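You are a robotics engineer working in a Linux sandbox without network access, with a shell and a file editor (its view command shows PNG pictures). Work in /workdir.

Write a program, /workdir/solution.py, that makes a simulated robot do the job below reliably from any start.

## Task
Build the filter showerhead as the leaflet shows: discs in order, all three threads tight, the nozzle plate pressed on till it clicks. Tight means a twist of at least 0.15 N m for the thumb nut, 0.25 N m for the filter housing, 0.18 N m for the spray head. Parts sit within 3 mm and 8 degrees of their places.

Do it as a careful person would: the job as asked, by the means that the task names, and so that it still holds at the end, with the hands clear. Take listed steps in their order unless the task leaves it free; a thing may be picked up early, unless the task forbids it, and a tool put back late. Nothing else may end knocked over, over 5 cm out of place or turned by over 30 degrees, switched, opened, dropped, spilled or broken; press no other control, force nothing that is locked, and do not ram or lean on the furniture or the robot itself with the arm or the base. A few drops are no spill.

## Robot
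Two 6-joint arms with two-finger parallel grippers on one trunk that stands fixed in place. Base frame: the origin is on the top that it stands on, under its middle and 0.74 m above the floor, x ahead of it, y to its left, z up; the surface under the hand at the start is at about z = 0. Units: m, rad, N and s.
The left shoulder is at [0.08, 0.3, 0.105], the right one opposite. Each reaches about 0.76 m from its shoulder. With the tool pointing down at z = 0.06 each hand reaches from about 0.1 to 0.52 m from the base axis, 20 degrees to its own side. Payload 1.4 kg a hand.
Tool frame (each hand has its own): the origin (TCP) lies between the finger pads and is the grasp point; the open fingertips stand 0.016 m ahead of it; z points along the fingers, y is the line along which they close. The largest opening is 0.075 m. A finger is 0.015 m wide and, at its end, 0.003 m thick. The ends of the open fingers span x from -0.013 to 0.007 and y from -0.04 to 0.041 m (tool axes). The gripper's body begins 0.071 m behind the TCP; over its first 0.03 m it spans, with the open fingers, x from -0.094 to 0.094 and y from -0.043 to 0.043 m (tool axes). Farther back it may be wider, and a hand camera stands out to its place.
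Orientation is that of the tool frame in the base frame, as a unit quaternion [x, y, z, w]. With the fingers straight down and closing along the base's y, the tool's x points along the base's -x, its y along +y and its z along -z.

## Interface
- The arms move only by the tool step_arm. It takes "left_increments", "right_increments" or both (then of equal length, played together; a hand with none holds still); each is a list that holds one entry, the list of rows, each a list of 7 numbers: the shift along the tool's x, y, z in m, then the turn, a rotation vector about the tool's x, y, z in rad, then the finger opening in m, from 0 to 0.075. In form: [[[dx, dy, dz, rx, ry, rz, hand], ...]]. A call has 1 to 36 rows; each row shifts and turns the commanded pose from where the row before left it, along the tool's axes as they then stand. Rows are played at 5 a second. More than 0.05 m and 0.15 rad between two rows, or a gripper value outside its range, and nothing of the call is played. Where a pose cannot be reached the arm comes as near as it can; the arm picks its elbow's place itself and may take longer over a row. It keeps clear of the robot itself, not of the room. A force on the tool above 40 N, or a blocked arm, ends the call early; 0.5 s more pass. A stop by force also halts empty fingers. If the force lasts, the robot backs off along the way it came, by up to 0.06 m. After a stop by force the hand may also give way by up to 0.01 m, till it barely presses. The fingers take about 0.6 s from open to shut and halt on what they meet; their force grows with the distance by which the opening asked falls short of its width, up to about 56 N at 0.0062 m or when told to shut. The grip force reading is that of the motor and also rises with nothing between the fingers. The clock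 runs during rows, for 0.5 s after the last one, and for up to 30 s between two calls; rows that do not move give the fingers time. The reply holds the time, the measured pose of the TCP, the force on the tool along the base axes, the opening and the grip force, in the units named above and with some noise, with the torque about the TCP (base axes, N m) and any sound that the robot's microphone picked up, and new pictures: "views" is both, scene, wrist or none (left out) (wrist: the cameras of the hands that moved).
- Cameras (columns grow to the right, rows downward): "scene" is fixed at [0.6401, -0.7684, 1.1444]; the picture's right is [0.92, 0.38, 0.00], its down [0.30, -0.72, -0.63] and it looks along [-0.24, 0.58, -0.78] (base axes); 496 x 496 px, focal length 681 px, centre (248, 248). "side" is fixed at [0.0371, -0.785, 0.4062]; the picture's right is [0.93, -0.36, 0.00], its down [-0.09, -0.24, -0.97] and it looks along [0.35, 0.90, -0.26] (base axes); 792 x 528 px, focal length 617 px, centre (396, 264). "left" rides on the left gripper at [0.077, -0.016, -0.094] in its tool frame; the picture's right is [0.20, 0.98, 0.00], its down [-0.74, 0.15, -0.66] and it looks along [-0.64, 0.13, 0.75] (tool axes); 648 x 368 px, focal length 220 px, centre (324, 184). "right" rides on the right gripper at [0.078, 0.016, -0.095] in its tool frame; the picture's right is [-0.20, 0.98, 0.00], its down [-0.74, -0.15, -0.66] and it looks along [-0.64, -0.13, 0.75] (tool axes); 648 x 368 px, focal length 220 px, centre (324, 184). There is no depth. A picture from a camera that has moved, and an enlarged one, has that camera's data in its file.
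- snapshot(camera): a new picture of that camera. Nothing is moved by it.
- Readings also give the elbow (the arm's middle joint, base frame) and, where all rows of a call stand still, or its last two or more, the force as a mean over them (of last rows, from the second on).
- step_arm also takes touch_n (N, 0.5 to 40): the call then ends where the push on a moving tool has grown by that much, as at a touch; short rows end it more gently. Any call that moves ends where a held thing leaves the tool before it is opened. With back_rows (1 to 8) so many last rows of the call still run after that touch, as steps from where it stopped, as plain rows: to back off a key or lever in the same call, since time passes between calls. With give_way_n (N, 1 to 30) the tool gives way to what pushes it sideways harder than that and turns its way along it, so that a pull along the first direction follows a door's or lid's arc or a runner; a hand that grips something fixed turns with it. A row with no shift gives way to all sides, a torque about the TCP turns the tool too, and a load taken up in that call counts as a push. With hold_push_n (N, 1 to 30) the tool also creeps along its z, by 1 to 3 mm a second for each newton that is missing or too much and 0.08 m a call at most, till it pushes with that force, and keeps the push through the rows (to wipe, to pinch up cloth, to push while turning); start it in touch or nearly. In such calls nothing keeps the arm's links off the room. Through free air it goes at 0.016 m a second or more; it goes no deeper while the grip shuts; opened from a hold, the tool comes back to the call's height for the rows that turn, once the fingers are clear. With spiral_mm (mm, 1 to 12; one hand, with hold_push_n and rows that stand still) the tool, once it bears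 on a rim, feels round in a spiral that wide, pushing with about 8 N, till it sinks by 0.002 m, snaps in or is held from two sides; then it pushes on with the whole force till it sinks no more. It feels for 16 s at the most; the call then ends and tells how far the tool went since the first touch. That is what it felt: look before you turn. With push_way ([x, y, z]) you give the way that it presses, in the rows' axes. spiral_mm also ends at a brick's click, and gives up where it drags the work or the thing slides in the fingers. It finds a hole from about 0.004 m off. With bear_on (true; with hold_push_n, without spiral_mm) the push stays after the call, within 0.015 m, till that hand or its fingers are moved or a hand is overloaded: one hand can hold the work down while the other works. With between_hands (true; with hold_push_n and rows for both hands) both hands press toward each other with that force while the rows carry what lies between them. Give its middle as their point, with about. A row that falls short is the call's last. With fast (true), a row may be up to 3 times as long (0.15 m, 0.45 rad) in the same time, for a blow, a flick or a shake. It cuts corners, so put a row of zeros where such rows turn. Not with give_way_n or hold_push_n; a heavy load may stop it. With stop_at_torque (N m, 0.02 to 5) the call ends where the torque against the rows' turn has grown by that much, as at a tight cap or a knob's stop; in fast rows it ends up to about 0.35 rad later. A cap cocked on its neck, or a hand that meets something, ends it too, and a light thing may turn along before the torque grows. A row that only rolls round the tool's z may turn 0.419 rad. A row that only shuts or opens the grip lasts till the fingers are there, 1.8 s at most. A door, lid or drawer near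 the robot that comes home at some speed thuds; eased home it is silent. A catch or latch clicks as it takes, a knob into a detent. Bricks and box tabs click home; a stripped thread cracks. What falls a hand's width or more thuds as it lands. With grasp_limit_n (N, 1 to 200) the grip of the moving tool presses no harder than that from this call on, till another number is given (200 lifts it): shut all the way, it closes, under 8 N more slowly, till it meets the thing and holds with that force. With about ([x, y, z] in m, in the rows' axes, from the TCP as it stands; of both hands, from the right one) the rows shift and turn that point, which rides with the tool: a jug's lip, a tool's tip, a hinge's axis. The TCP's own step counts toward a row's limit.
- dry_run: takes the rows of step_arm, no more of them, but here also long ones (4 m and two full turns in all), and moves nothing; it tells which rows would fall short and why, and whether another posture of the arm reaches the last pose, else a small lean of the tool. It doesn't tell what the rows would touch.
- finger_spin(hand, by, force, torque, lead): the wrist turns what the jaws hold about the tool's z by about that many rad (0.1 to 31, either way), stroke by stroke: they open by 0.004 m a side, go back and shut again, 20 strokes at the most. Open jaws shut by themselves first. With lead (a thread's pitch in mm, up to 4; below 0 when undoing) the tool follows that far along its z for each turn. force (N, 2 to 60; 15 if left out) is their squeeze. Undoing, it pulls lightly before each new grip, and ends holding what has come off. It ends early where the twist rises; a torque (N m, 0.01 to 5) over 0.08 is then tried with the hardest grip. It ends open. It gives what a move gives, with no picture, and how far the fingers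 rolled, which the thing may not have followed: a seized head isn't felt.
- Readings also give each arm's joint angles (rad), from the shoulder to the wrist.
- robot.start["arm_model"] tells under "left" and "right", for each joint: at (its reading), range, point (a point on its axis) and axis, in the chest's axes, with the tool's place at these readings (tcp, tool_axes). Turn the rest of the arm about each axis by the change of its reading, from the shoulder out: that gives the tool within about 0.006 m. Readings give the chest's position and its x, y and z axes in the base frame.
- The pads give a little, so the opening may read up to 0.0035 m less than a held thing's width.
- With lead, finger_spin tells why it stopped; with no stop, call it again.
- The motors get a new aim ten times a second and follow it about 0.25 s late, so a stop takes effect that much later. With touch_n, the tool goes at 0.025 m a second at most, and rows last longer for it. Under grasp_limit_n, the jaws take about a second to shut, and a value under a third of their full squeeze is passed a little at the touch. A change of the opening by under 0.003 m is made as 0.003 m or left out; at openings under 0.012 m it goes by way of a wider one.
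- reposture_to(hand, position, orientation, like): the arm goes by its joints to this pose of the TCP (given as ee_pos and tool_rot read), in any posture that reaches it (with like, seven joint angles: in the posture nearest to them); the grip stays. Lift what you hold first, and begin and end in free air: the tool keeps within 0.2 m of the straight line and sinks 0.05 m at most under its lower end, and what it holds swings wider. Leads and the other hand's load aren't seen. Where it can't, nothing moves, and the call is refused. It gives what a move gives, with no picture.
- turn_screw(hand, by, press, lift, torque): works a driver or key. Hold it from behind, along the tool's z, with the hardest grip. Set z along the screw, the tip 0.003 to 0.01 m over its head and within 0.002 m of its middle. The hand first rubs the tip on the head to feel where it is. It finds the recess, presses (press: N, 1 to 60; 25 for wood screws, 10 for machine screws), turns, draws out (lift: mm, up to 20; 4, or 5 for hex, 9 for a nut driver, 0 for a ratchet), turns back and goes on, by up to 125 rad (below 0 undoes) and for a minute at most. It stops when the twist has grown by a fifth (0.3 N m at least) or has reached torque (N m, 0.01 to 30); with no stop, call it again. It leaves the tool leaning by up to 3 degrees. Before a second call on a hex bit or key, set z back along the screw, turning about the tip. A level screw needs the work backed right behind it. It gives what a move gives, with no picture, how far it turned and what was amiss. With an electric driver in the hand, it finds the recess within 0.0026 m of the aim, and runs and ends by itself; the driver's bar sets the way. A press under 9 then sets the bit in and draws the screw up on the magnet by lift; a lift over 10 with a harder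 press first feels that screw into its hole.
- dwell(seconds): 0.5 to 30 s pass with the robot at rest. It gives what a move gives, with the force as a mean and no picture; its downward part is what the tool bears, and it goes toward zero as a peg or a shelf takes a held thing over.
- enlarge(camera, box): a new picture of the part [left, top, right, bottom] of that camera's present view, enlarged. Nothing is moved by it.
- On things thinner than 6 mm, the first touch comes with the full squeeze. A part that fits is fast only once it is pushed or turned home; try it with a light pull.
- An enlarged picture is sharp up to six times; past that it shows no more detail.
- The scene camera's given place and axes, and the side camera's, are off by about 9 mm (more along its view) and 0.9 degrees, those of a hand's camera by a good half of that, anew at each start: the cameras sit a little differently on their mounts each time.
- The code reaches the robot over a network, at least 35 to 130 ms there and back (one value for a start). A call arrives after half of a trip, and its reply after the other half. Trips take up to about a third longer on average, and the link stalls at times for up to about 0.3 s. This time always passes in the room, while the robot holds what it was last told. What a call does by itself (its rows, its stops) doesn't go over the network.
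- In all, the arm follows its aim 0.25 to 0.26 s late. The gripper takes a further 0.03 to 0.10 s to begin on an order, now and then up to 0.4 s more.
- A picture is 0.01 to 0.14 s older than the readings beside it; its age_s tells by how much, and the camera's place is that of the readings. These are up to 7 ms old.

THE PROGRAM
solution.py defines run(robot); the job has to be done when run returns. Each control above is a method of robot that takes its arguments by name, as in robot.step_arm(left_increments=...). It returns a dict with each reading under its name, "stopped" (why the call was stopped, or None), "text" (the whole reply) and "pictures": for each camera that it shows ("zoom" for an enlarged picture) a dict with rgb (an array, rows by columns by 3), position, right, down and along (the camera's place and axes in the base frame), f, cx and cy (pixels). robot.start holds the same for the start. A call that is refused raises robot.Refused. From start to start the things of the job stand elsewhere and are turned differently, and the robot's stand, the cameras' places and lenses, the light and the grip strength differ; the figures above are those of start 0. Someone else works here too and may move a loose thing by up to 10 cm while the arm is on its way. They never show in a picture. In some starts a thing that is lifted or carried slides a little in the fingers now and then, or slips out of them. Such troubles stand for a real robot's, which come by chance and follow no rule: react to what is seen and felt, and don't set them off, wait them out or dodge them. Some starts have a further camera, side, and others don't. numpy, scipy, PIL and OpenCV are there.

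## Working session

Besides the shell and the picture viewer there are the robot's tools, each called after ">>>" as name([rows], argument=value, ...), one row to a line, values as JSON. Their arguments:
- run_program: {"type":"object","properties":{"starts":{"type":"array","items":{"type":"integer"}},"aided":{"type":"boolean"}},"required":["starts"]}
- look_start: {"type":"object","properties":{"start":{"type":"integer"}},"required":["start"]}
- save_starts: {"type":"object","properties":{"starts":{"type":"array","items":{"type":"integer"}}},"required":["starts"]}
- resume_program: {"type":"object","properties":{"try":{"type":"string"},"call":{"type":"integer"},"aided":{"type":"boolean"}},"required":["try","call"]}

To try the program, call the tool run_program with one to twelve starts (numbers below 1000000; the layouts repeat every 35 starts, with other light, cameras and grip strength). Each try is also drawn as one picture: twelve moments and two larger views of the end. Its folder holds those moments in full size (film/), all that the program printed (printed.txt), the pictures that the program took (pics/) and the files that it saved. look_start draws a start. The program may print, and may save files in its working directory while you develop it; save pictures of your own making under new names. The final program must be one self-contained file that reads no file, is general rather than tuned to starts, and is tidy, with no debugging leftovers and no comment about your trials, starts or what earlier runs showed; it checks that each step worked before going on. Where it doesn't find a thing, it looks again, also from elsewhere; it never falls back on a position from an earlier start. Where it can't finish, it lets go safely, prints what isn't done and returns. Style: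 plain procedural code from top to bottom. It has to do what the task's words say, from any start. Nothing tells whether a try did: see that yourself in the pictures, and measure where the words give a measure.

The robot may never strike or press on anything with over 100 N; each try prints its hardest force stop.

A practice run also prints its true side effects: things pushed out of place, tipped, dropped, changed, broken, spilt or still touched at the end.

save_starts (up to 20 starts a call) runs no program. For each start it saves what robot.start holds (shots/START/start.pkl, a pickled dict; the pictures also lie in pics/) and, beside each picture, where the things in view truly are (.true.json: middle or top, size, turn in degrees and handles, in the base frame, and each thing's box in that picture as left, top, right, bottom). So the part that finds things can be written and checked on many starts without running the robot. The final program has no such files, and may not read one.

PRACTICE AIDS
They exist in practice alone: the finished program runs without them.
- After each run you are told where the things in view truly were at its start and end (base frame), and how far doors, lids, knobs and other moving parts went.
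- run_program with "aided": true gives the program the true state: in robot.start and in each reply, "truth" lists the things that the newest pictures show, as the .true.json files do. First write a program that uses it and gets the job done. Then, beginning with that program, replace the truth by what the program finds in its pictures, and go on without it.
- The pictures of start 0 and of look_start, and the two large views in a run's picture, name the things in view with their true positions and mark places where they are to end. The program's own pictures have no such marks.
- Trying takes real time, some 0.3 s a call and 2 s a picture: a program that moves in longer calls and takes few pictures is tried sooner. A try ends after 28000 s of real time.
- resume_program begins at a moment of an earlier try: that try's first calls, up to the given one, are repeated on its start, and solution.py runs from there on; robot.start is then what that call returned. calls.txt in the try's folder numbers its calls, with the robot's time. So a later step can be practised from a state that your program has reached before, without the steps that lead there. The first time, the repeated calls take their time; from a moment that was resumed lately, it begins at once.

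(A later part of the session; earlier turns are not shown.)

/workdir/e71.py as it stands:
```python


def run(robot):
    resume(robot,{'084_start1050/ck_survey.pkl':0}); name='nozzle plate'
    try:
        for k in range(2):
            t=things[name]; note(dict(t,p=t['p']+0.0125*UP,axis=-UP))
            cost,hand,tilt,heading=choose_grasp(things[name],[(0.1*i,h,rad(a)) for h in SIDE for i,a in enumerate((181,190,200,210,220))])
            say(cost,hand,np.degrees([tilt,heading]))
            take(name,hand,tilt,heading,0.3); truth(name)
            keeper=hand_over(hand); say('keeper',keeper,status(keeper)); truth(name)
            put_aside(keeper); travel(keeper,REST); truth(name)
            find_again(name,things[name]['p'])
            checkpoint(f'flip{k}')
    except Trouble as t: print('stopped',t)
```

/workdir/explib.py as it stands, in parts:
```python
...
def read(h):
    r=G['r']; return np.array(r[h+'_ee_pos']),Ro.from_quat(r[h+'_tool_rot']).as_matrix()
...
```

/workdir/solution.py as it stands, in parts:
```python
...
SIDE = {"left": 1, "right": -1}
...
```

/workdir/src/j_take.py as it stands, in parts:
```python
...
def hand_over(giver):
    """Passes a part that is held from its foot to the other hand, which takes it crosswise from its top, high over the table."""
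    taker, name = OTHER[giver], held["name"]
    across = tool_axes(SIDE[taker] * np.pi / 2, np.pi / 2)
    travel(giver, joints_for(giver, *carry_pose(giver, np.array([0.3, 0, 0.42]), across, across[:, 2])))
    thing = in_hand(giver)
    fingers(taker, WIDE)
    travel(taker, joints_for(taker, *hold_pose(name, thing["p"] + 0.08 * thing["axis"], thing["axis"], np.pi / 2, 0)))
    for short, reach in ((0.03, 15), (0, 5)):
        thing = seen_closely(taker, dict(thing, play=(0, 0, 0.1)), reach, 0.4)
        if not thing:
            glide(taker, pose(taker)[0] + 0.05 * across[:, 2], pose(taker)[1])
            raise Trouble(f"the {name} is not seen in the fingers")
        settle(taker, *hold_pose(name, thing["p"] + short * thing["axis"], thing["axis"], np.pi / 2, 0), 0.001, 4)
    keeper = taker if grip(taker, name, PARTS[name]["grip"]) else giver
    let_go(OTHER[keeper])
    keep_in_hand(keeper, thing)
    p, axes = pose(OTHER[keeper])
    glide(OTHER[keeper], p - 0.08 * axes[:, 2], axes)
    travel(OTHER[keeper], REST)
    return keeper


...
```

```bash
cd /workdir && cat src/a_arm.py src/b_move.py src/dev.py mkfinal.py
```

```text
from functools import partial

import cv2
import numpy as np
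from scipy.optimize import least_squares, linear_sum_assignment
from scipy.spatial.distance import cdist
from scipy.spatial.transform import Rotation

SIDE = {"left": 1, "right": -1}
OTHER = {"left": "right", "right": "left"}
UP = np.array([0.0, 0.0, 1.0])
TABLE = np.array([0.35, 0.05, 0.0])
WIDE = 0.075

# The six joints of an arm: their ranges, their stiffness, the lag that friction gives them, and a raised resting posture.
LOW = np.array([-2.1, -0.9, 0.42, -1.536, -1.536, -2.059])
HIGH = np.array([2.1, 2.059, 3.054, 1.536, 1.536, 2.059])
STIFF = np.array([80, 80, 80, 10, 10, 10])
LAG = np.array([0.004, 0.012, 0.012, 0.011, 0.006, 0.006])
REST = np.array([0.0, -0.55, 1.75, 1.3, 0.0, 0.0])
AXES = (2, 1, 1, 1, 0, 2)
LINKS = np.array([[0.02, 0, 0], [0, 0, 0.264], [-0.06, 0, 0.245], [0, 0, 0.074], [0, 0, 0], [0.044, 0, 0.1663]])
MAST = np.array([(0, 0, 0.01, 0.055)] + [(-0.3 * max(z - 0.1, 0), 0, z, 0.04) for z in np.arange(0.06, 0.7, 0.04)])

# What makes an arm differ from its readings: joint zeros, joint sag per N m, shift and turn of its foot,
# shift and turn of its camera. The usual value and the spread of each.
ZERO, SAG, FOOT, LEAN, MOUNT, SKEW = slice(0, 6), slice(6, 12), slice(12, 15), slice(15, 18), slice(18, 21), slice(21, 24)
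USUAL = np.r_[np.zeros(6), 0, 0.001, 0.002, 0.008, 0.027, 0, 0, 0, 0.008, 0, -0.008, 0, np.zeros(6)]
SPREAD = np.r_[0.015, 0.02, 0.02, 0.06, 0.035, 0.035, 1e-6, 0.0005, 0.001, 0.003, 0.008, 1e-6,
               [0.015] * 3, [0.009] * 3, [0.007] * 3, [0.008] * 3]

state = {}
errors = {}
aim = {}
opening = {}
load = {}
things = {}
held = {}
built = []
tried = []


class Trouble(Exception):
    """A step that did not work."""


class Missing(Trouble):
    """A part that was looked for everywhere in vain."""


# ---------------------------------------------------------------- geometry

def norm(v):
    return np.linalg.norm(v, axis=-1)


def unit(v):
    return v / (norm(v)[..., None] + 1e-12)


def steps(start, end, size):
    return np.linspace(start, end, int(abs(end - start) / size) + 2)[1:]


def rot(vector):
    return Rotation.from_rotvec(vector).as_matrix()


def rotvec(matrix):
    return Rotation.from_matrix(matrix).as_rotvec()


def turn(axis, angle):
    """Turns about the x, y or z axis, for one angle or an array of them."""
    angle = np.asarray(angle, float)
    matrix = np.zeros(angle.shape + (3, 3))
    i, j = (axis + 1) % 3, (axis + 2) % 3
    matrix[..., axis, axis] = 1
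    matrix[..., i, i] = matrix[..., j, j] = np.cos(angle)
    matrix[..., j, i] = np.sin(angle)
    matrix[..., i, j] = -np.sin(angle)
    return matrix


def apply(matrix, vector):
    return (matrix @ np.asarray(vector)[..., None])[..., 0]


def tool_axes(heading, tilt):
    """The fingers close level; they point down at tilt 0 and rise toward the heading."""
    return turn(2, heading) @ turn(1, np.pi - np.asarray(tilt))


def foot(hand):
    return np.array([0.06, 0.3 * SIDE[hand], 0.105])


def bearing(hand, point):
    way = point - foot(hand)
    return np.arctan2(way[1], way[0])


# ---------------------------------------------------------------- the arms

def chain(hand, q):
    """The places of the joints followed by the TCP, and the axes of each link."""
    points, frames = [np.broadcast_to(foot(hand), q.shape[:-1] + (3,))], [np.eye(3)]
    for j in range(6):
        frames.append(frames[-1] @ turn(AXES[j], q[..., j]))
        points.append(points[-1] + frames[-1] @ LINKS[j])
    return points, frames[1:]


def forward(hand, q):
    points, frames = chain(hand, q)
    return points[6], frames[5]


def jacobian(hand, q):
    """How the TCP shifts and the tool turns with each joint, one row a joint."""
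    points, frames = chain(hand, q)
    axes = np.array([frames[j][:, AXES[j]] for j in range(6)])
    return np.c_[np.cross(axes, points[6] - np.array(points[:6])), axes]


def inverse(hand, p, axes):
    """Joint angles for tool poses; the elbow comes out straight where they are too far."""
    wrist = p - axes @ LINKS[5] - foot(hand)
    swing = np.arctan2(wrist[..., 1], wrist[..., 0])
    local = turn(2, -swing) @ axes
    pitch = (np.arctan2(local[..., 0, 2], local[..., 2, 2]) + 1) % (2 * np.pi) - 1
    out = norm(wrist[..., :2]) - 0.02 - 0.074 * np.sin(pitch)
    up = wrist[..., 2] - 0.074 * np.cos(pitch)
    a, b = 0.264, norm(LINKS[2])
    bend = np.arccos(np.clip((out ** 2 + up ** 2 - a * a - b * b) / (2 * a * b), -1, 1))
    shoulder = np.arctan2(out, up) - np.arctan2(b * np.sin(bend), a + b * np.cos(bend))
    elbow = bend + np.arctan2(0.06, 0.245)
    return np.stack([swing, shoulder, elbow, pitch - shoulder - elbow, -np.arcsin(np.clip(local[..., 1, 2], -1, 1)),
                     np.arctan2(local[..., 1, 0], local[..., 1, 1])], -1)


def weight_torque(hand, q):
    """The torque that the arm's own weight puts on each joint."""
    points, frames = chain(hand, q)
    masses = [(1, 1.47, (points[1] + points[2]) / 2), (2, 0.98, (points[2] + points[3]) / 2),
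              (3, 0.47, (points[3] + points[4]) / 2), (5, 0.9, points[4] + 0.053 * frames[5][..., 2])]
    torque = np.zeros(q.shape)
    for j in range(1, 5):
        lever = sum(mass * (middle - points[j]) for link, mass, middle in masses if link >= j)
        axis = frames[j][..., AXES[j]]
        torque[..., j] = 9.81 * (lever[..., 0] * axis[..., 1] - lever[..., 1] * axis[..., 0])
    return torque


def true_joints(hand, q, e):
    return q + e[ZERO] + e[SAG] * weight_torque(hand, q)


def true_pose(hand, q, e=None):
    """Where the tool really is at these joint readings."""
    e = errors[hand] if e is None else e
    p, axes = forward(hand, true_joints(hand, q, e))
    lean = rot(e[LEAN])
    return foot(hand) + e[FOOT] + (p - foot(hand)) @ lean.T, lean @ axes


def joints_for(hand, p, axes):
    """The joint readings at which the tool really is at this pose."""
    e = errors[hand]
    lean = rot(e[LEAN])
    q = inverse(hand, foot(hand) + (p - foot(hand) - e[FOOT]) @ lean, lean.T @ axes) - e[ZERO]
    return q - e[SAG] * weight_torque(hand, q)


def slack(q):
    """How far the joints are from the ends of their ranges, and the elbow from being stretched."""
    return np.minimum((q - LOW) * [1, 1, 0.5, 1, 1, 1], HIGH - q).min(-1)


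def reading(hand, name):
    return np.array(state["reply"][f"{hand}_{name}"])


def joints(hand):
    j, s = reading(hand, "joint angles"), SIDE[hand]
    q = np.array([-s * j[0], j[1], j[3], j[4], -s * (j[5] - np.pi / 2), -s * j[6]])
    fine = inverse(hand, reading(hand, "ee_pos"), forward(hand, q)[1])
    return fine if np.abs(fine - q).max() < 0.01 else q


def pose(hand):
    return true_pose(hand, joints(hand))


def width(hand):
    return float(reading(hand, "gripper_width"))


# ---------------------------------------------------------------- moving

def command(name, **arguments):
    reply = getattr(state["robot"], name)(**arguments)
    if "left_ee_pos" in reply:
        state["reply"] = reply
    return reply


def rows_to(hand, p, axes, least=1):
    """Rows that take the commanded pose to this one, rounded as the robot rounds them."""
    p0, axes0 = aim[hand]
    count = max(least, int(norm(p - p0) / 0.048) + 1, int(norm(rotvec(axes0.T @ axes)) / 0.145) + 1)
    rows = []
    for left in range(count, 0, -1):
        shift, spin = np.round((p - p0) @ axes0 / left, 4), np.round(rotvec(axes0.T @ axes) / left, 4)
        p0, axes0 = p0 + axes0 @ shift, axes0 @ rot(spin)
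        rows.append([*shift.tolist(), *spin.tolist(), opening[hand]])
    aim[hand] = p0, axes0
    return rows


def still(hand, count):
    return [[0.0] * 6 + [opening[hand]]] * count


def rebase(hand):
    """Makes the commanded pose the measured one, so that it is known again."""
    aim[hand] = forward(hand, joints(hand))
    try:
        command("reposture_to", hand=hand, position=reading(hand, "ee_pos").tolist(),
                orientation=reading(hand, "tool_rot").tolist(), like=reading(hand, "joint angles").tolist())
    except state["robot"].Refused:
        pass


def send(hand, rows, **options):
    """Plays rows and tells whether they ran to their end."""
    for first in range(0, len(rows), 36):
        reply = command("step_arm", **{f"{hand}_increments": [rows[first:first + 36]]}, **options)
        if reply["stopped"] or "out of reach" in reply["text"] or "commanded pose" in reply["text"]:
            for each in SIDE:
                rebase(each)
            if len(load[hand]) and "left the tool" in reply["text"]:
                held["gone"] = True
                raise Trouble(f"the {held['name']} slipped out of the fingers")
            return False
    return True


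def follow(hand, path, rest=0, push=0.0, **options):
    """Goes through these joint readings, one row each, leading every joint by its lag and bearing down with a push in N."""
    path = np.vstack([joints(hand), path])
    lead, rows = inverse(hand, *aim[hand]) - path[0], []
    for before, q, force in zip(path, path[1:], np.broadcast_to(push, len(path) - 1)):
        lead = np.clip(lead + 4 * (q - before), -LAG, LAG)
        rows += rows_to(hand, *forward(hand, q + lead - force * jacobian(hand, q)[:, 2] / STIFF))
    return send(hand, rows + still(hand, rest), **options)


def settle(hand, p, axes, tolerance=0.0005, tries=10):
    """Nudges the joints through their friction till the tool is at this pose; the last bit is left to the wrist."""
    goal, weights = joints_for(hand, p, axes), np.array([1, 1, 0.4])
    if norm(p - pose(hand)[0]) > 0.004 or np.abs(goal - joints(hand)).max() > 0.04:
        glide(hand, p, axes, 0.004)
    for count in range(tries):
        q, (at, turned) = joints(hand), pose(hand)
        off, askew, allowed = (p - at) * weights, norm(rotvec(turned.T @ axes)), tolerance * (1 + count / tries)
        if norm(off) < allowed and askew < 0.02:
            return True
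        wrist = jacobian(hand, q)[3:5, :3] * weights
        trim = np.linalg.lstsq(wrist.T, off, rcond=None)[0]
        miss = np.r_[0, 0, 0, trim, 0] if norm(off - trim @ wrist) < 0.8 * allowed and askew + norm(trim) < 0.02 else goal - q
        way = np.sign(miss) * (abs(miss) > 0.0007)
        lead = way * (np.maximum(way * (inverse(hand, *aim[hand]) - q), 0.7 * LAG) + abs(miss))
        if not send(hand, rows_to(hand, *forward(hand, q + np.clip(lead, -0.04, 0.04)), 3) + still(hand, 1)):
            break
    return False


def line(start, end, step):
    """Tool poses at even steps along a straight line."""
    spin = rotvec(start[1].T @ end[1])
    count = int(max(norm(end[0] - start[0]) / step, norm(spin) / (5 * step))) + 1
    part = np.arange(1, count + 1)[:, None] / count
    return start[0] + part * (end[0] - start[0]), start[1] @ rot(part * spin)


def glide(hand, p, axes, step=0.012, **options):
    """Moves the tool along a straight line."""
    return follow(hand, joints_for(hand, *line(pose(hand), (p, axes), step)), **options)


def sink(hand, p, axes, depth=0.012):
    """Lowers the tool to a pose or onto what holds it up; over the last depth, each short move makes up for the one before."""
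    left = np.clip(pose(hand)[0][2] - p[2] - 0.002, 0, depth)
    out = unit((p - foot(hand)) * [1, 1, 0])
    across = np.cross(UP, out)
    free, gaps = glide(hand, p + left * UP, axes, 0.003), []
    while free:
        off = p - pose(hand)[0]
        gaps.append(-off[2])
        if gaps[-1] < 0.0006 or (len(gaps) > 8 and gaps[-9] - gaps[-1] < 0.0015):
            break
        step = np.clip(min(left, gaps[-1]), 0.0008, 0.0015)
        left = min(left, gaps[-1]) - step
        shift = 0.6 * (off @ out) * out + (abs(off @ across) > 0.0005) * (off @ across) * across - step * UP
        free = send(hand, rows_to(hand, aim[hand][0] + shift, aim[hand][1]))
    state["gaps"] = np.round(np.array(gaps) * 1000, 1)  # dev


def fingers(hand, to, force=200, step=1.0):
    """Opens or shuts the fingers, by steps of at least the given size if there is one."""
    gaps = np.linspace(width(hand), to, int(abs(to - width(hand)) / step) + 1)[1:-1]
    opening[hand] = round(float(to), 4)
    send(hand, [[0.0] * 6 + [round(gap, 4)] for gap in gaps.tolist()] + still(hand, 2), grasp_limit_n=force)


# ---- development only
import pickle, time, os, resource
np.set_printoptions(precision=4,suppress=True,linewidth=200)
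rad=np.radians
_command=command
def say(*a): open('log.txt','a').write(' '.join(str(x) for x in a)+'\n')
def command(name,**kw):
    r=_command(name,**kw); state['n']=state.get('n',0)+1
    if r.get('stopped'): say('STOP',state['n'],r['stopped'][:150])
    for l in r["text"].split("\n") if name!="dry_run" else []:
        if ('sound' in l or 'heard' in l or 'reach' in l or 'commanded' in l) and not l.startswith('stopped'): say('  TEXT',state['n'],l[:200])
    for t in r.get('truth',[]) or []: state.setdefault('truth',{})[t['name']]=t
    return r
SLIM=('hand','other','q','gap','f','c','rgb','p','R','tower','open')
def slim(v): return {k:x for k,x in v.items() if k in SLIM}
def checkpoint(tag):
    s={k:v for k,v in state.items() if k not in('robot','views')}
    for h in SIDE:
        if ('tips',h) in s: s['tips',h]=({k:x for k,x in state['tips',h][0].items() if k in('hand','q','gap','f','c')},state['tips',h][1])
    s['reply']={k:v for k,v in state['reply'].items() if k!='pictures'}
    if 'views' in state and state.get('saved') is not state['views']:
        state['viewfile']=s['viewfile']=f'views_{state["n"]}.pkl'; pickle.dump([slim(v) for v in state['views']],open(s['viewfile'],'wb')); state['saved']=state['views']
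    s.pop('saved',None)
    pickle.dump((s,errors,aim,opening,load,things,held,built),open(f'ck_{tag.replace(" ","_")}.pkl','wb')); say('== checkpoint',tag,'call',state['n'],'t',state['reply']['t'],'cpu',round(time.process_time()),'MB',resource.getrusage(resource.RUSAGE_SELF).ru_maxrss//1024,'wall',round(time.time())%100000)
def done_with(tag):
    if tag=='survey': say(' '.join(f"{n[:4]}:{t.get('sure',0)*100:.0f}" for n,t in things.items()))
    checkpoint(tag)
def restore(robot,path):
    s,*rest=pickle.load(open('/workdir/runs/'+path,'rb')); state.update(s,robot=robot)
    for a,b in zip((errors,aim,opening,load,things,held),rest): a.update(b)
    if len(rest)>6: built[:]=rest[6]; state['views']=pickle.load(open('/workdir/runs/'+os.path.dirname(path)+'/'+s['viewfile'],'rb'))
    if 'open' not in state['views'][0]:
        now=dict(things); things.update(pickle.load(open('/workdir/runs/'+os.path.dirname(path)+'/ck_survey.pkl','rb'))[5]); state['views']=[blanked(v) for v in state['views']]; things.update(now)
def status(h):
    return f"n{state['n']} F {reading(h,'ft_force')} w {width(h)} g {reading(h,'grasp_force')}"
TN={'first mesh':'mesh','second mesh':'mesh','housing':'filter housing','seal':'housing seal','washer':'rubber','copper disc':'copper','clay disc':'clay','zeolite disc':'zeo','carbon disc':'carb','calcium disc':'calc'}
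def trace(tag,view,objs,text,first=(),n=None):
    if n is None: say(' ',tag,state['n'],text)
    os.makedirs('views',exist_ok=True)
    pickle.dump(dict(slim(view),objs=objs,first=first,text=text,errors=dict(errors),cast=state.get(('cast',view['hand']))),open(f'views/{state["n"]:04d}_{"" if n is None else "%02d_"%n}{tag}.pkl','wb'))
def truth(name,h=None):
    if 'truth' not in state: return
    r=command('step_arm',left_increments=[still('left',1)],views='both')
    for t in r.get('truth',[]):
        if t['name'].startswith(TN.get(name,name)):
            say('  TRUE',name,np.round(np.array(t['centre'])*1000).astype(int),'tilt',t['tilt'],'yaw',t['yaw'],'size',t['size'])
def resume(robot,table):
    t=robot.start['t']; path=min(table,key=lambda k:abs(table[k]-t))
    restore(robot,path); state['reply']=robot.start
    for h in SIDE: opening[h]=round(width(h),4) if width(h)<0.07 else WIDE; load[h]=(); rebase(h)
    say('resumed',path); return path
def show(*heads):
    print(''.join(l[:150] for l in open('log.txt') if l.strip().startswith(heads)))
import glob,re,sys
s=''.join(open(f).read() for f in sorted(glob.glob('/workdir/src/[a-z]_*.py')))
s=''.join(l for l in s.splitlines(True) if not l.rstrip().endswith('# dev'))
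open(sys.argv[1] if len(sys.argv)>1 else '/workdir/solution.py','w').write(s.rstrip('\n')+'\n')
for n in re.findall(r'^(?:def |class )?([A-Za-z_]+)(?:\(| =)',s,re.M):
    if len(re.findall(r'\b'+n+r'\b',s))<2: print('unused',n)
print(len(s.splitlines()),'lines; longest',max(map(len,s.splitlines())))
```

```bash
cd /workdir && python - <<'E'
from sub import *
import re
s=open('e71.py').read().replace('(181,190,200,210,220)','(181,190,200)')
open('e71.py','w').write(s)
s=open('src/j_take.py').read()
s=s.replace('thing["p"] + 0.08 * thing["axis"], thing["axis"], np.pi / 2, 0','thing["p"] + 0.065 * thing["axis"], thing["axis"], np.pi / 2, 0').replace('np.array([0.3, 0, 0.42])','np.array([0.3, 0.015 * SIDE[giver], 0.42])')
open('src/j_take.py','w').write(s)
E
sh mk.sh e71.py; grep -n "hand_over" solution.py | head
```

```text
1562:def hand_over(giver):
2209:            keeper=hand_over(hand); say('keeper',keeper,status(keeper)); truth(name)
```

>>> resume_program(try="084_start1050", call=66, aided=true)

```text
start 1050: the program ran to its end; ended at 352 s after 114 calls; force stops 0; side effects: none; picture: runs/087_start1050/film.png
truly, at the start (base frame, m): housing seal middle [0.332, -0.222, 0.019], turned -85.0 degrees; mesh screen middle [0.548, -0.107, 0.004], turned 136.0 degrees; copper filter disc middle [0.422, 0.104, 0.007], turned -140.0 degrees; calcium filter disc middle [0.309, 0.22, 0.007], turned 124.0 degrees; carbon filter disc middle [0.504, 0.269, 0.007], turned 155.0 degrees; clay filter disc middle [0.542, 0.103, 0.007], turned 165.0 degrees; zeolite filter disc middle [0.411, 0.199, 0.007], turned 30.0 degrees; mesh screen middle [0.247, 0.054, 0.004], turned -2.0 degrees; flow limiter middle [0.33, -0.131, 0.01], turned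 85.0 degrees; rubber washer middle [0.34, -0.28, 0.02], turned -90.0 degrees; thumb nut middle [0.33, 0.102, 0.007], turned -65.0 degrees; filter housing middle [0.605, -0.172, 0.029], turned 79.0 degrees; spray head middle [0.299, -0.025, 0.031], turned 76.0 degrees; nozzle plate middle [0.427, -0.155, 0.007], turned -76.0 degrees; leaflet middle [0.715, 0.176, 0.133], turned -90.0 degrees
truly, at the end (base frame, m): housing seal middle [0.332, -0.222, 0.019], turned -85.0 degrees; mesh screen middle [0.548, -0.107, 0.004], turned 136.0 degrees; copper filter disc middle [0.422, 0.104, 0.007], turned -140.0 degrees; calcium filter disc middle [0.309, 0.22, 0.007], turned 124.0 degrees; carbon filter disc middle [0.504, 0.269, 0.007], turned 155.0 degrees; clay filter disc middle [0.542, 0.103, 0.007], turned 165.0 degrees; zeolite filter disc middle [0.411, 0.199, 0.007], turned 30.0 degrees; mesh screen middle [0.247, 0.054, 0.004], turned -2.0 degrees; flow limiter middle [0.33, -0.131, 0.01], turned 85.0 degrees; rubber washer middle [0.34, -0.28, 0.02], turned -90.0 degrees; thumb nut middle [0.33, 0.102, 0.007], turned -65.0 degrees; filter housing middle [0.605, -0.172, 0.029], turned 79.0 degrees; spray head middle [0.299, -0.025, 0.031], turned 76.0 degrees; nozzle plate middle [0.428, -0.357, 0.007], turned 128.0 degrees
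```

```bash
cd /workdir && cat runs/087_start1050/log.txt | cut -c1-200; cat runs/087_start1050/printed.txt; cat tr.py | head -30
```

```text
resumed 084_start1050/ck_survey.pkl
0.0426159138005474 right [181. -36.]
  look 71 nozzle plate 0.94 [-2.1  1.6 -2.1] [ 0.  0. -1.]
  look 74 nozzle plate 0.95 [ 0.  -1.   0.2] [ 0.  0. -1.]
  at [ 0.   0.2 -0.2]
  grip n83 F [-0.3 -0.7  1.9] w 0.0572 g 15.2
  TRUE nozzle plate [ 427 -155   80] tilt 0 yaw -76.0 size [0.058, 0.058, 0.013]
  look 89 nozzle plate 0.59 [0.  0.4 0.9] [ 0.04  1.   -0.02]
  look 92 nozzle plate 0.66 [-0.1 -0.6 -0.1] [ 0.04  1.   -0.02]
keeper left n100 F [ 0.   0.2 -0.3] w 0.0572 g 14.4
  TRUE nozzle plate [304 -12 418] tilt 90 yaw 1.0 size [0.058, 0.058, 0.013]
  TRUE nozzle plate [342 298   7] tilt 180 yaw -49.0 size [0.058, 0.058, 0.013]
  sighted 0.86 [339. 301.]
  found 0.92 [341. 301.   7.] [0. 0. 1.]
== checkpoint flip0 call 127 t 261.1 cpu 8 MB 384 wall 38667
0.002448728611696616 left [181.   0.]
  look 130 nozzle plate 0.93 [-1.4 -0.1 -0.9] [ 0.  0. -1.]
  look 132 nozzle plate 0.94 [ 0.4 -0.1  0.2] [ 0.  0. -1.]
  at [-0.4  0.2  0.1]
  grip n140 F [-0.6 -0.2  0.7] w 0.0572 g 9.2
  TRUE nozzle plate [342 299  83] tilt 180 yaw -49.0 size [0.058, 0.058, 0.013]
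  look 146 nozzle plate 0.71 [-1.2  1.1 -0.2] [-0.03 -1.    0.  ]
  look 148 nozzle plate 0.61 [ 0.7  0.5 -0.6] [-0.04 -1.   -0.01]
keeper right n154 F [ 0.   0.  -0.2] w 0.0571 g 15.2
  TRUE nozzle plate [302   8 421] tilt 90 yaw 180.0 size [0.058, 0.058, 0.013]
  TRUE nozzle plate [ 428 -357    7] tilt 0 yaw 128.0 size [0.058, 0.058, 0.013]
  sighted 0.87 [ 416. -358.]
  sighted 0.33 [ 367. -184.]
  found 0.93 [ 420. -359.    6.] [0. 0. 1.]
== checkpoint flip1 call 180 t 352.1 cpu 15 MB 384 wall 38738
from off import *
fake(0)
ims=[]
kw=dict(a.split('=') for a in sys.argv[1:] if '=' in a); cols=int(kw.get('cols',4)); scale=float(kw.get('scale',0.6)); plain=kw.get('plain')
for spec in [a for a in sys.argv[1:] if '=' not in a]:
    run,st,sel=spec.split(':')
    for f in sorted(glob.glob(f'runs/{run}_start{st}/views/*.pkl')):
        b=os.path.basename(f)[:-4]; n=int(b[:4])
        if not any((x.isalpha() and b.endswith('_'+x)) or (not x.isalpha() and int(x.split('-')[0])<=n<=int(x.split('-')[-1])) for x in sel.split(',')): continue
        v=fix(pickle.load(open(f,'rb'))); errors.update(v.get('errors',{})); im=v['rgb'].copy()
        if not plain:
            for o,c in zip(v.get('objs',[]),[(255,0,0),(0,255,0),(255,255,0)]):
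                if o['shape'] is not None: draw(v,o['p']+contour(v,o)[0][::2],c,im)
        im=flip(im); cv2.putText(im,f'{st}:{b} '+v.get('text','')[:36],(4,20),0,0.6,(255,255,0),2); ims.append(im)
montage(ims,min(cols,len(ims)),'/workdir/m.png',scale); print(len(ims))
```

View /workdir/runs/087_start1050/film.png

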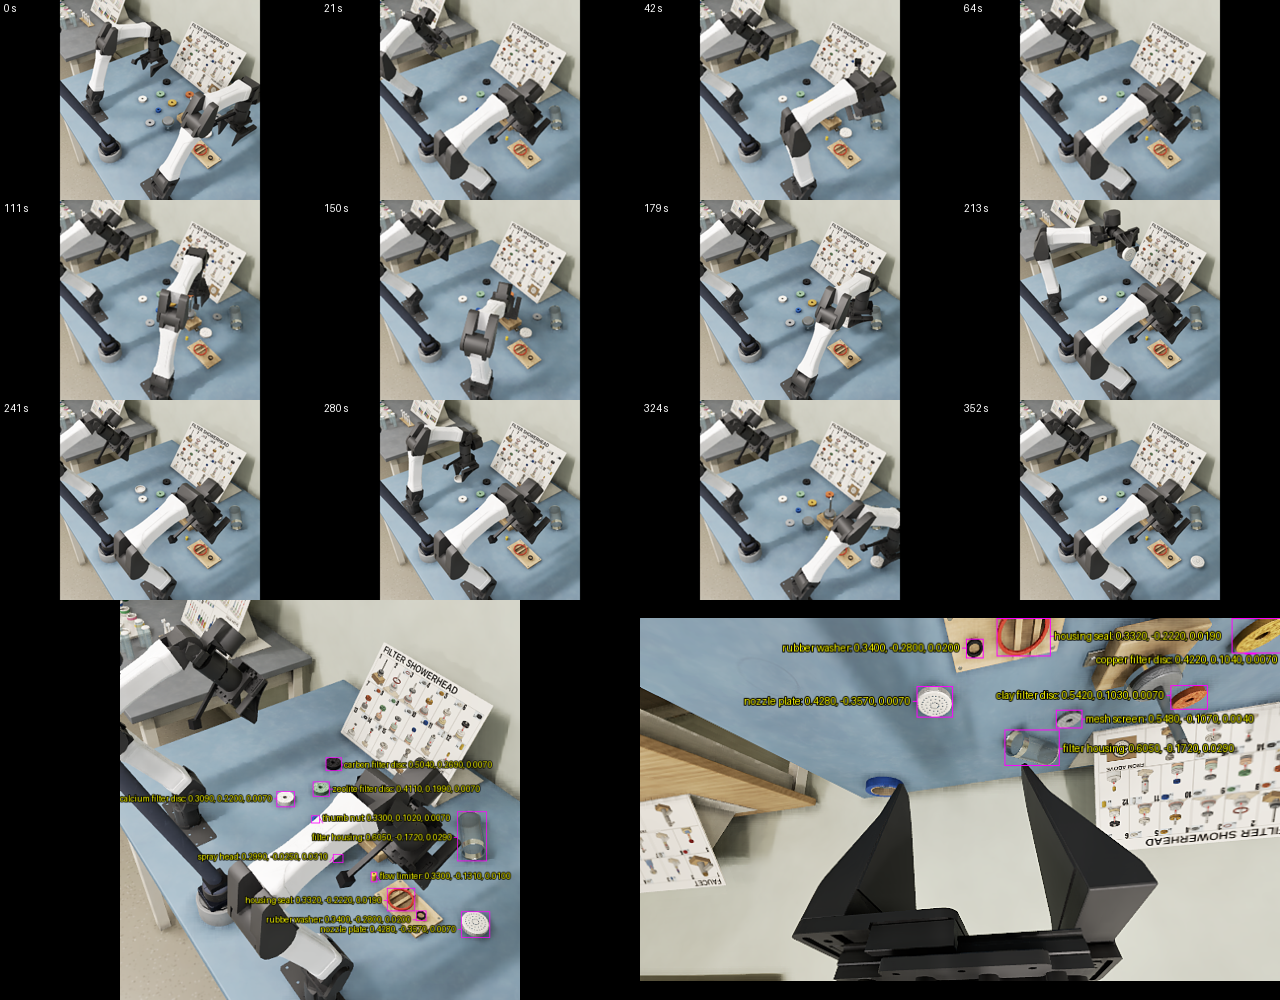

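```bash
cd /workdir && python tr.py 087:1050:again,look plain=1 cols=4 scale=0.5; cat src/f_colour.py | head -110; grep -n "nozzle" src/*.py
```

```text
12


# ---------------------------------------------------------------- colours

# Lightness, redness and yellowness (see tint), and how much each may differ.
COLOURS = {"table": ((4.9, 0.015, 0.01), (0.45, 0.055, 0.05)), "pale": ((5.25, 0.16, 0.1), (0.35, 0.05, 0.045)),
           "black": ((3.75, 0.2, 0.15), (0.5, 0.15, 0.2)), "red": ((4.55, 0.9, 0.4), (0.45, 0.32, 0.15)),
           "orange": ((4.85, 0.58, 0.58), (0.35, 0.13, 0.13)), "yellow": ((4.9, 0.29, 0.85), (0.45, 0.1, 0.27)),
           "green": ((5.05, -0.01, 0.27), (0.45, 0.06, 0.09)), "blue": ((4.6, -0.33, -0.42), (0.5, 0.14, 0.14)),
           "wood": ((5.05, 0.29, 0.34), (0.4, 0.07, 0.09))}


def pixel_grid(view, step):
    rows, columns = view["rgb"].shape[:2]
    return np.stack(np.meshgrid(np.arange(step // 2, columns, step), np.arange(step // 2, rows, step)), -1)


def on_level(view, pixels, z):
    """Where the rays through these pixels meet a level plane."""
    way = rays(view, pixels)
    return view["p"] + way * ((z - view["p"][2]) / np.minimum(way[..., 2:], -1e-3))


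def open_view(view):
    """A mask of the pixels in which the robot itself does not show."""
    if "open" not in view:
        met = behind_robot(view, view["p"] + rays(view, pixel_grid(view, 4)), 0)
        view["open"] = cv2.resize(1 - met.astype(np.float32), view["rgb"].shape[1::-1]) > 0.9
    return view["open"]


def blanked(view, *ignored):
    """The view without the pixels in which known things show; the board and the block are left in, as a part may fall on them."""
    posts, grid = obstacles("board", *ignored), pixel_grid(view, 6)
    posts = posts[(posts[:, 4] == 0) | (norm(posts[:, :2] - things["stand"]["p"][:2]) > 0.01)]
    met = [(beside(on_level(view, grid, z), posts[posts[:, 3] > z - 0.008]) < 0.005).any(-1) for z in np.arange(0, view["p"][2], 0.012)]
    free = cv2.resize(1 - np.any(met, 0).astype(np.float32), view["rgb"].shape[1::-1]) > 0.5
    return {**{key: view[key] for key in ("hand", "rgb", "f", "c", "p", "R")}, "open": open_view(view) & free}


def logs(view):
    r, g, b = np.moveaxis(np.log(cv2.GaussianBlur(view["rgb"].astype(np.float32), (0, 0), 0.7) + 10), -1, 0)
    return np.dstack([(r + g + b) / 3, r - g, g - b])


def find_cast(views):
    """A camera's colour cast, from the bluest part of the table."""
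    some = np.vstack([logs(view)[4::8, 4::8][norm(on_level(view, pixel_grid(view, 8), 0)[..., :2] - [0.3, 0]) < 0.5] for view in views])
    some = some[some[:, 0] > 4.5]
    low, high = np.percentile(some[:, 1] + some[:, 2], [3, 25])
    state["cast", views[0]["hand"]] = np.median(some[abs(some[:, 1] + some[:, 2] - (low + high) / 2) < (high - low) / 2], 0) * [0, 1, 1]


def tint(view):
    """Each pixel's lightness, redness and yellowness as logarithms, the last two counted from the table's."""
    return logs(view) - state["cast", view["hand"]].astype(np.float32)


def painted(view, colour):
    """For each pixel, how much it is of a colour and whether it can be seen at all, from 0 to 200.

    Ruby is the seal's colour; soot is the washer's, which is much darker than the yellow limiter in the same light."""
    if colour not in view:
        t = tint(view)
        odds = {name: np.exp(-0.5 * (((t - np.float32(mean)) / np.float32(spread)) ** 2).sum(-1)) for name, (mean, spread) in COLOURS.items()}
        total = 0.1 + sum(odds.values())
        likes = {name: 1.1 * odd / total for name, odd in odds.items()}
        slope = np.sqrt(sum(cv2.Sobel(t[..., 0], -1, k, 1 - k) ** 2 for k in (0, 1)))
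        likes["edge"] = cv2.GaussianBlur(np.clip(slope / 0.3 - 0.15, 0, 1), (0, 0), 1)
        likes["thin"] = np.clip(cv2.morphologyEx(t[..., 0], cv2.MORPH_BLACKHAT, np.ones((9, 9))) / 0.5 - 0.4, 0, 1) * (t[..., 1] < 0.45)
        likes["odd"] = np.clip(1 - likes["table"] - likes["wood"], 0, 1)
        likes["ruby"] = np.clip((t[..., 1] - t[..., 2] - 0.22) / 0.2, 0, 1)
        limiter = (likes["yellow"] > 0.4) & (norm(pixel_grid(view, 1) - np.array(t.shape[1::-1]) / 2) < len(t) / 4)
        likes["soot"] = np.clip((max(np.median(np.r_[t[limiter, 0], [0] * 50]), 4.6) - 0.45 - t[..., 0]) / 0.35, 0, 1)
        seen = 200 * np.pad(open_view(view)[1:-1, 1:-1], 1).astype(np.float32)
        view.update({name: np.dstack([like * seen + 0.5, seen]).astype(np.uint8) for name, like in likes.items()})
    return view[colour]


def filtered(view, colour):
    """The view with all but one colour blanked for the search for edges."""
    like = painted(view, colour)[..., :1] / np.float32(200)
    return {**{key: value for key, value in view.items() if key != "grain"}, "soft": like * soft(view) + 0.7 * (1 - like)}


def share(views, colour, points):
    """How much of a colour the views show at each of these points."""
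    total = sum(sample(painted(view, colour), project(view, points)).astype(np.float32) for view in views)
    return total[..., 0] / (total[..., 1] + 20)


def blobs(view):
    """The middles and colours of the round patches that the table surrounds."""
    t = tint(view)
    things = cv2.morphologyEx(((norm(t[..., 1:]) > 0.16) | (t[..., 0] < 4.2) | ~open_view(view)).astype(np.uint8),
                              cv2.MORPH_OPEN, np.ones((3, 3), np.uint8))
    found = []
    for border in cv2.findContours(things, cv2.RETR_LIST, cv2.CHAIN_APPROX_NONE)[0]:
        pixels = border[:, 0]
        if len(pixels) < 20 or not inside(view, pixels, 1).all() or not open_view(view)[pixels[:, 1], pixels[:, 0]].all():
            continue
        (_, radius), middle = cv2.minEnclosingCircle(on_level(view, pixels, 0.007)[:, :2].astype(np.float32)), pixels.mean(0)
        area, hull = cv2.contourArea(border), cv2.contourArea(cv2.convexHull(border))
        ring = (middle + 0.7 * (pixels - middle)).astype(int)
        if 0.005 < radius < 0.05 and area > 0.9 * hull and things[ring[:, 1], ring[:, 0]].mean() > 0.8:
            found.append((middle, np.median(t[ring[:, 1], ring[:, 0]], 0)))
    return found
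src/i_parts.py:32:    "nozzle plate": ("plate", profile((0, 0, 0), (29, 0, 1), (29, 10.5, 1), (27, 12.5, 0), (0, 12.5, 0))),
src/i_parts.py:147:    spot_together(["board", "stand", *TOPS, "thumb nut", "spray head", "nozzle plate"], views)
src/j_take.py:26:    "nozzle plate": fitting(245, 238.2, 236.7, 1.5, 1, 15, (42, 38, 34)),
src/l_run.py:33:    if name in THREADS or name == "nozzle plate":
```

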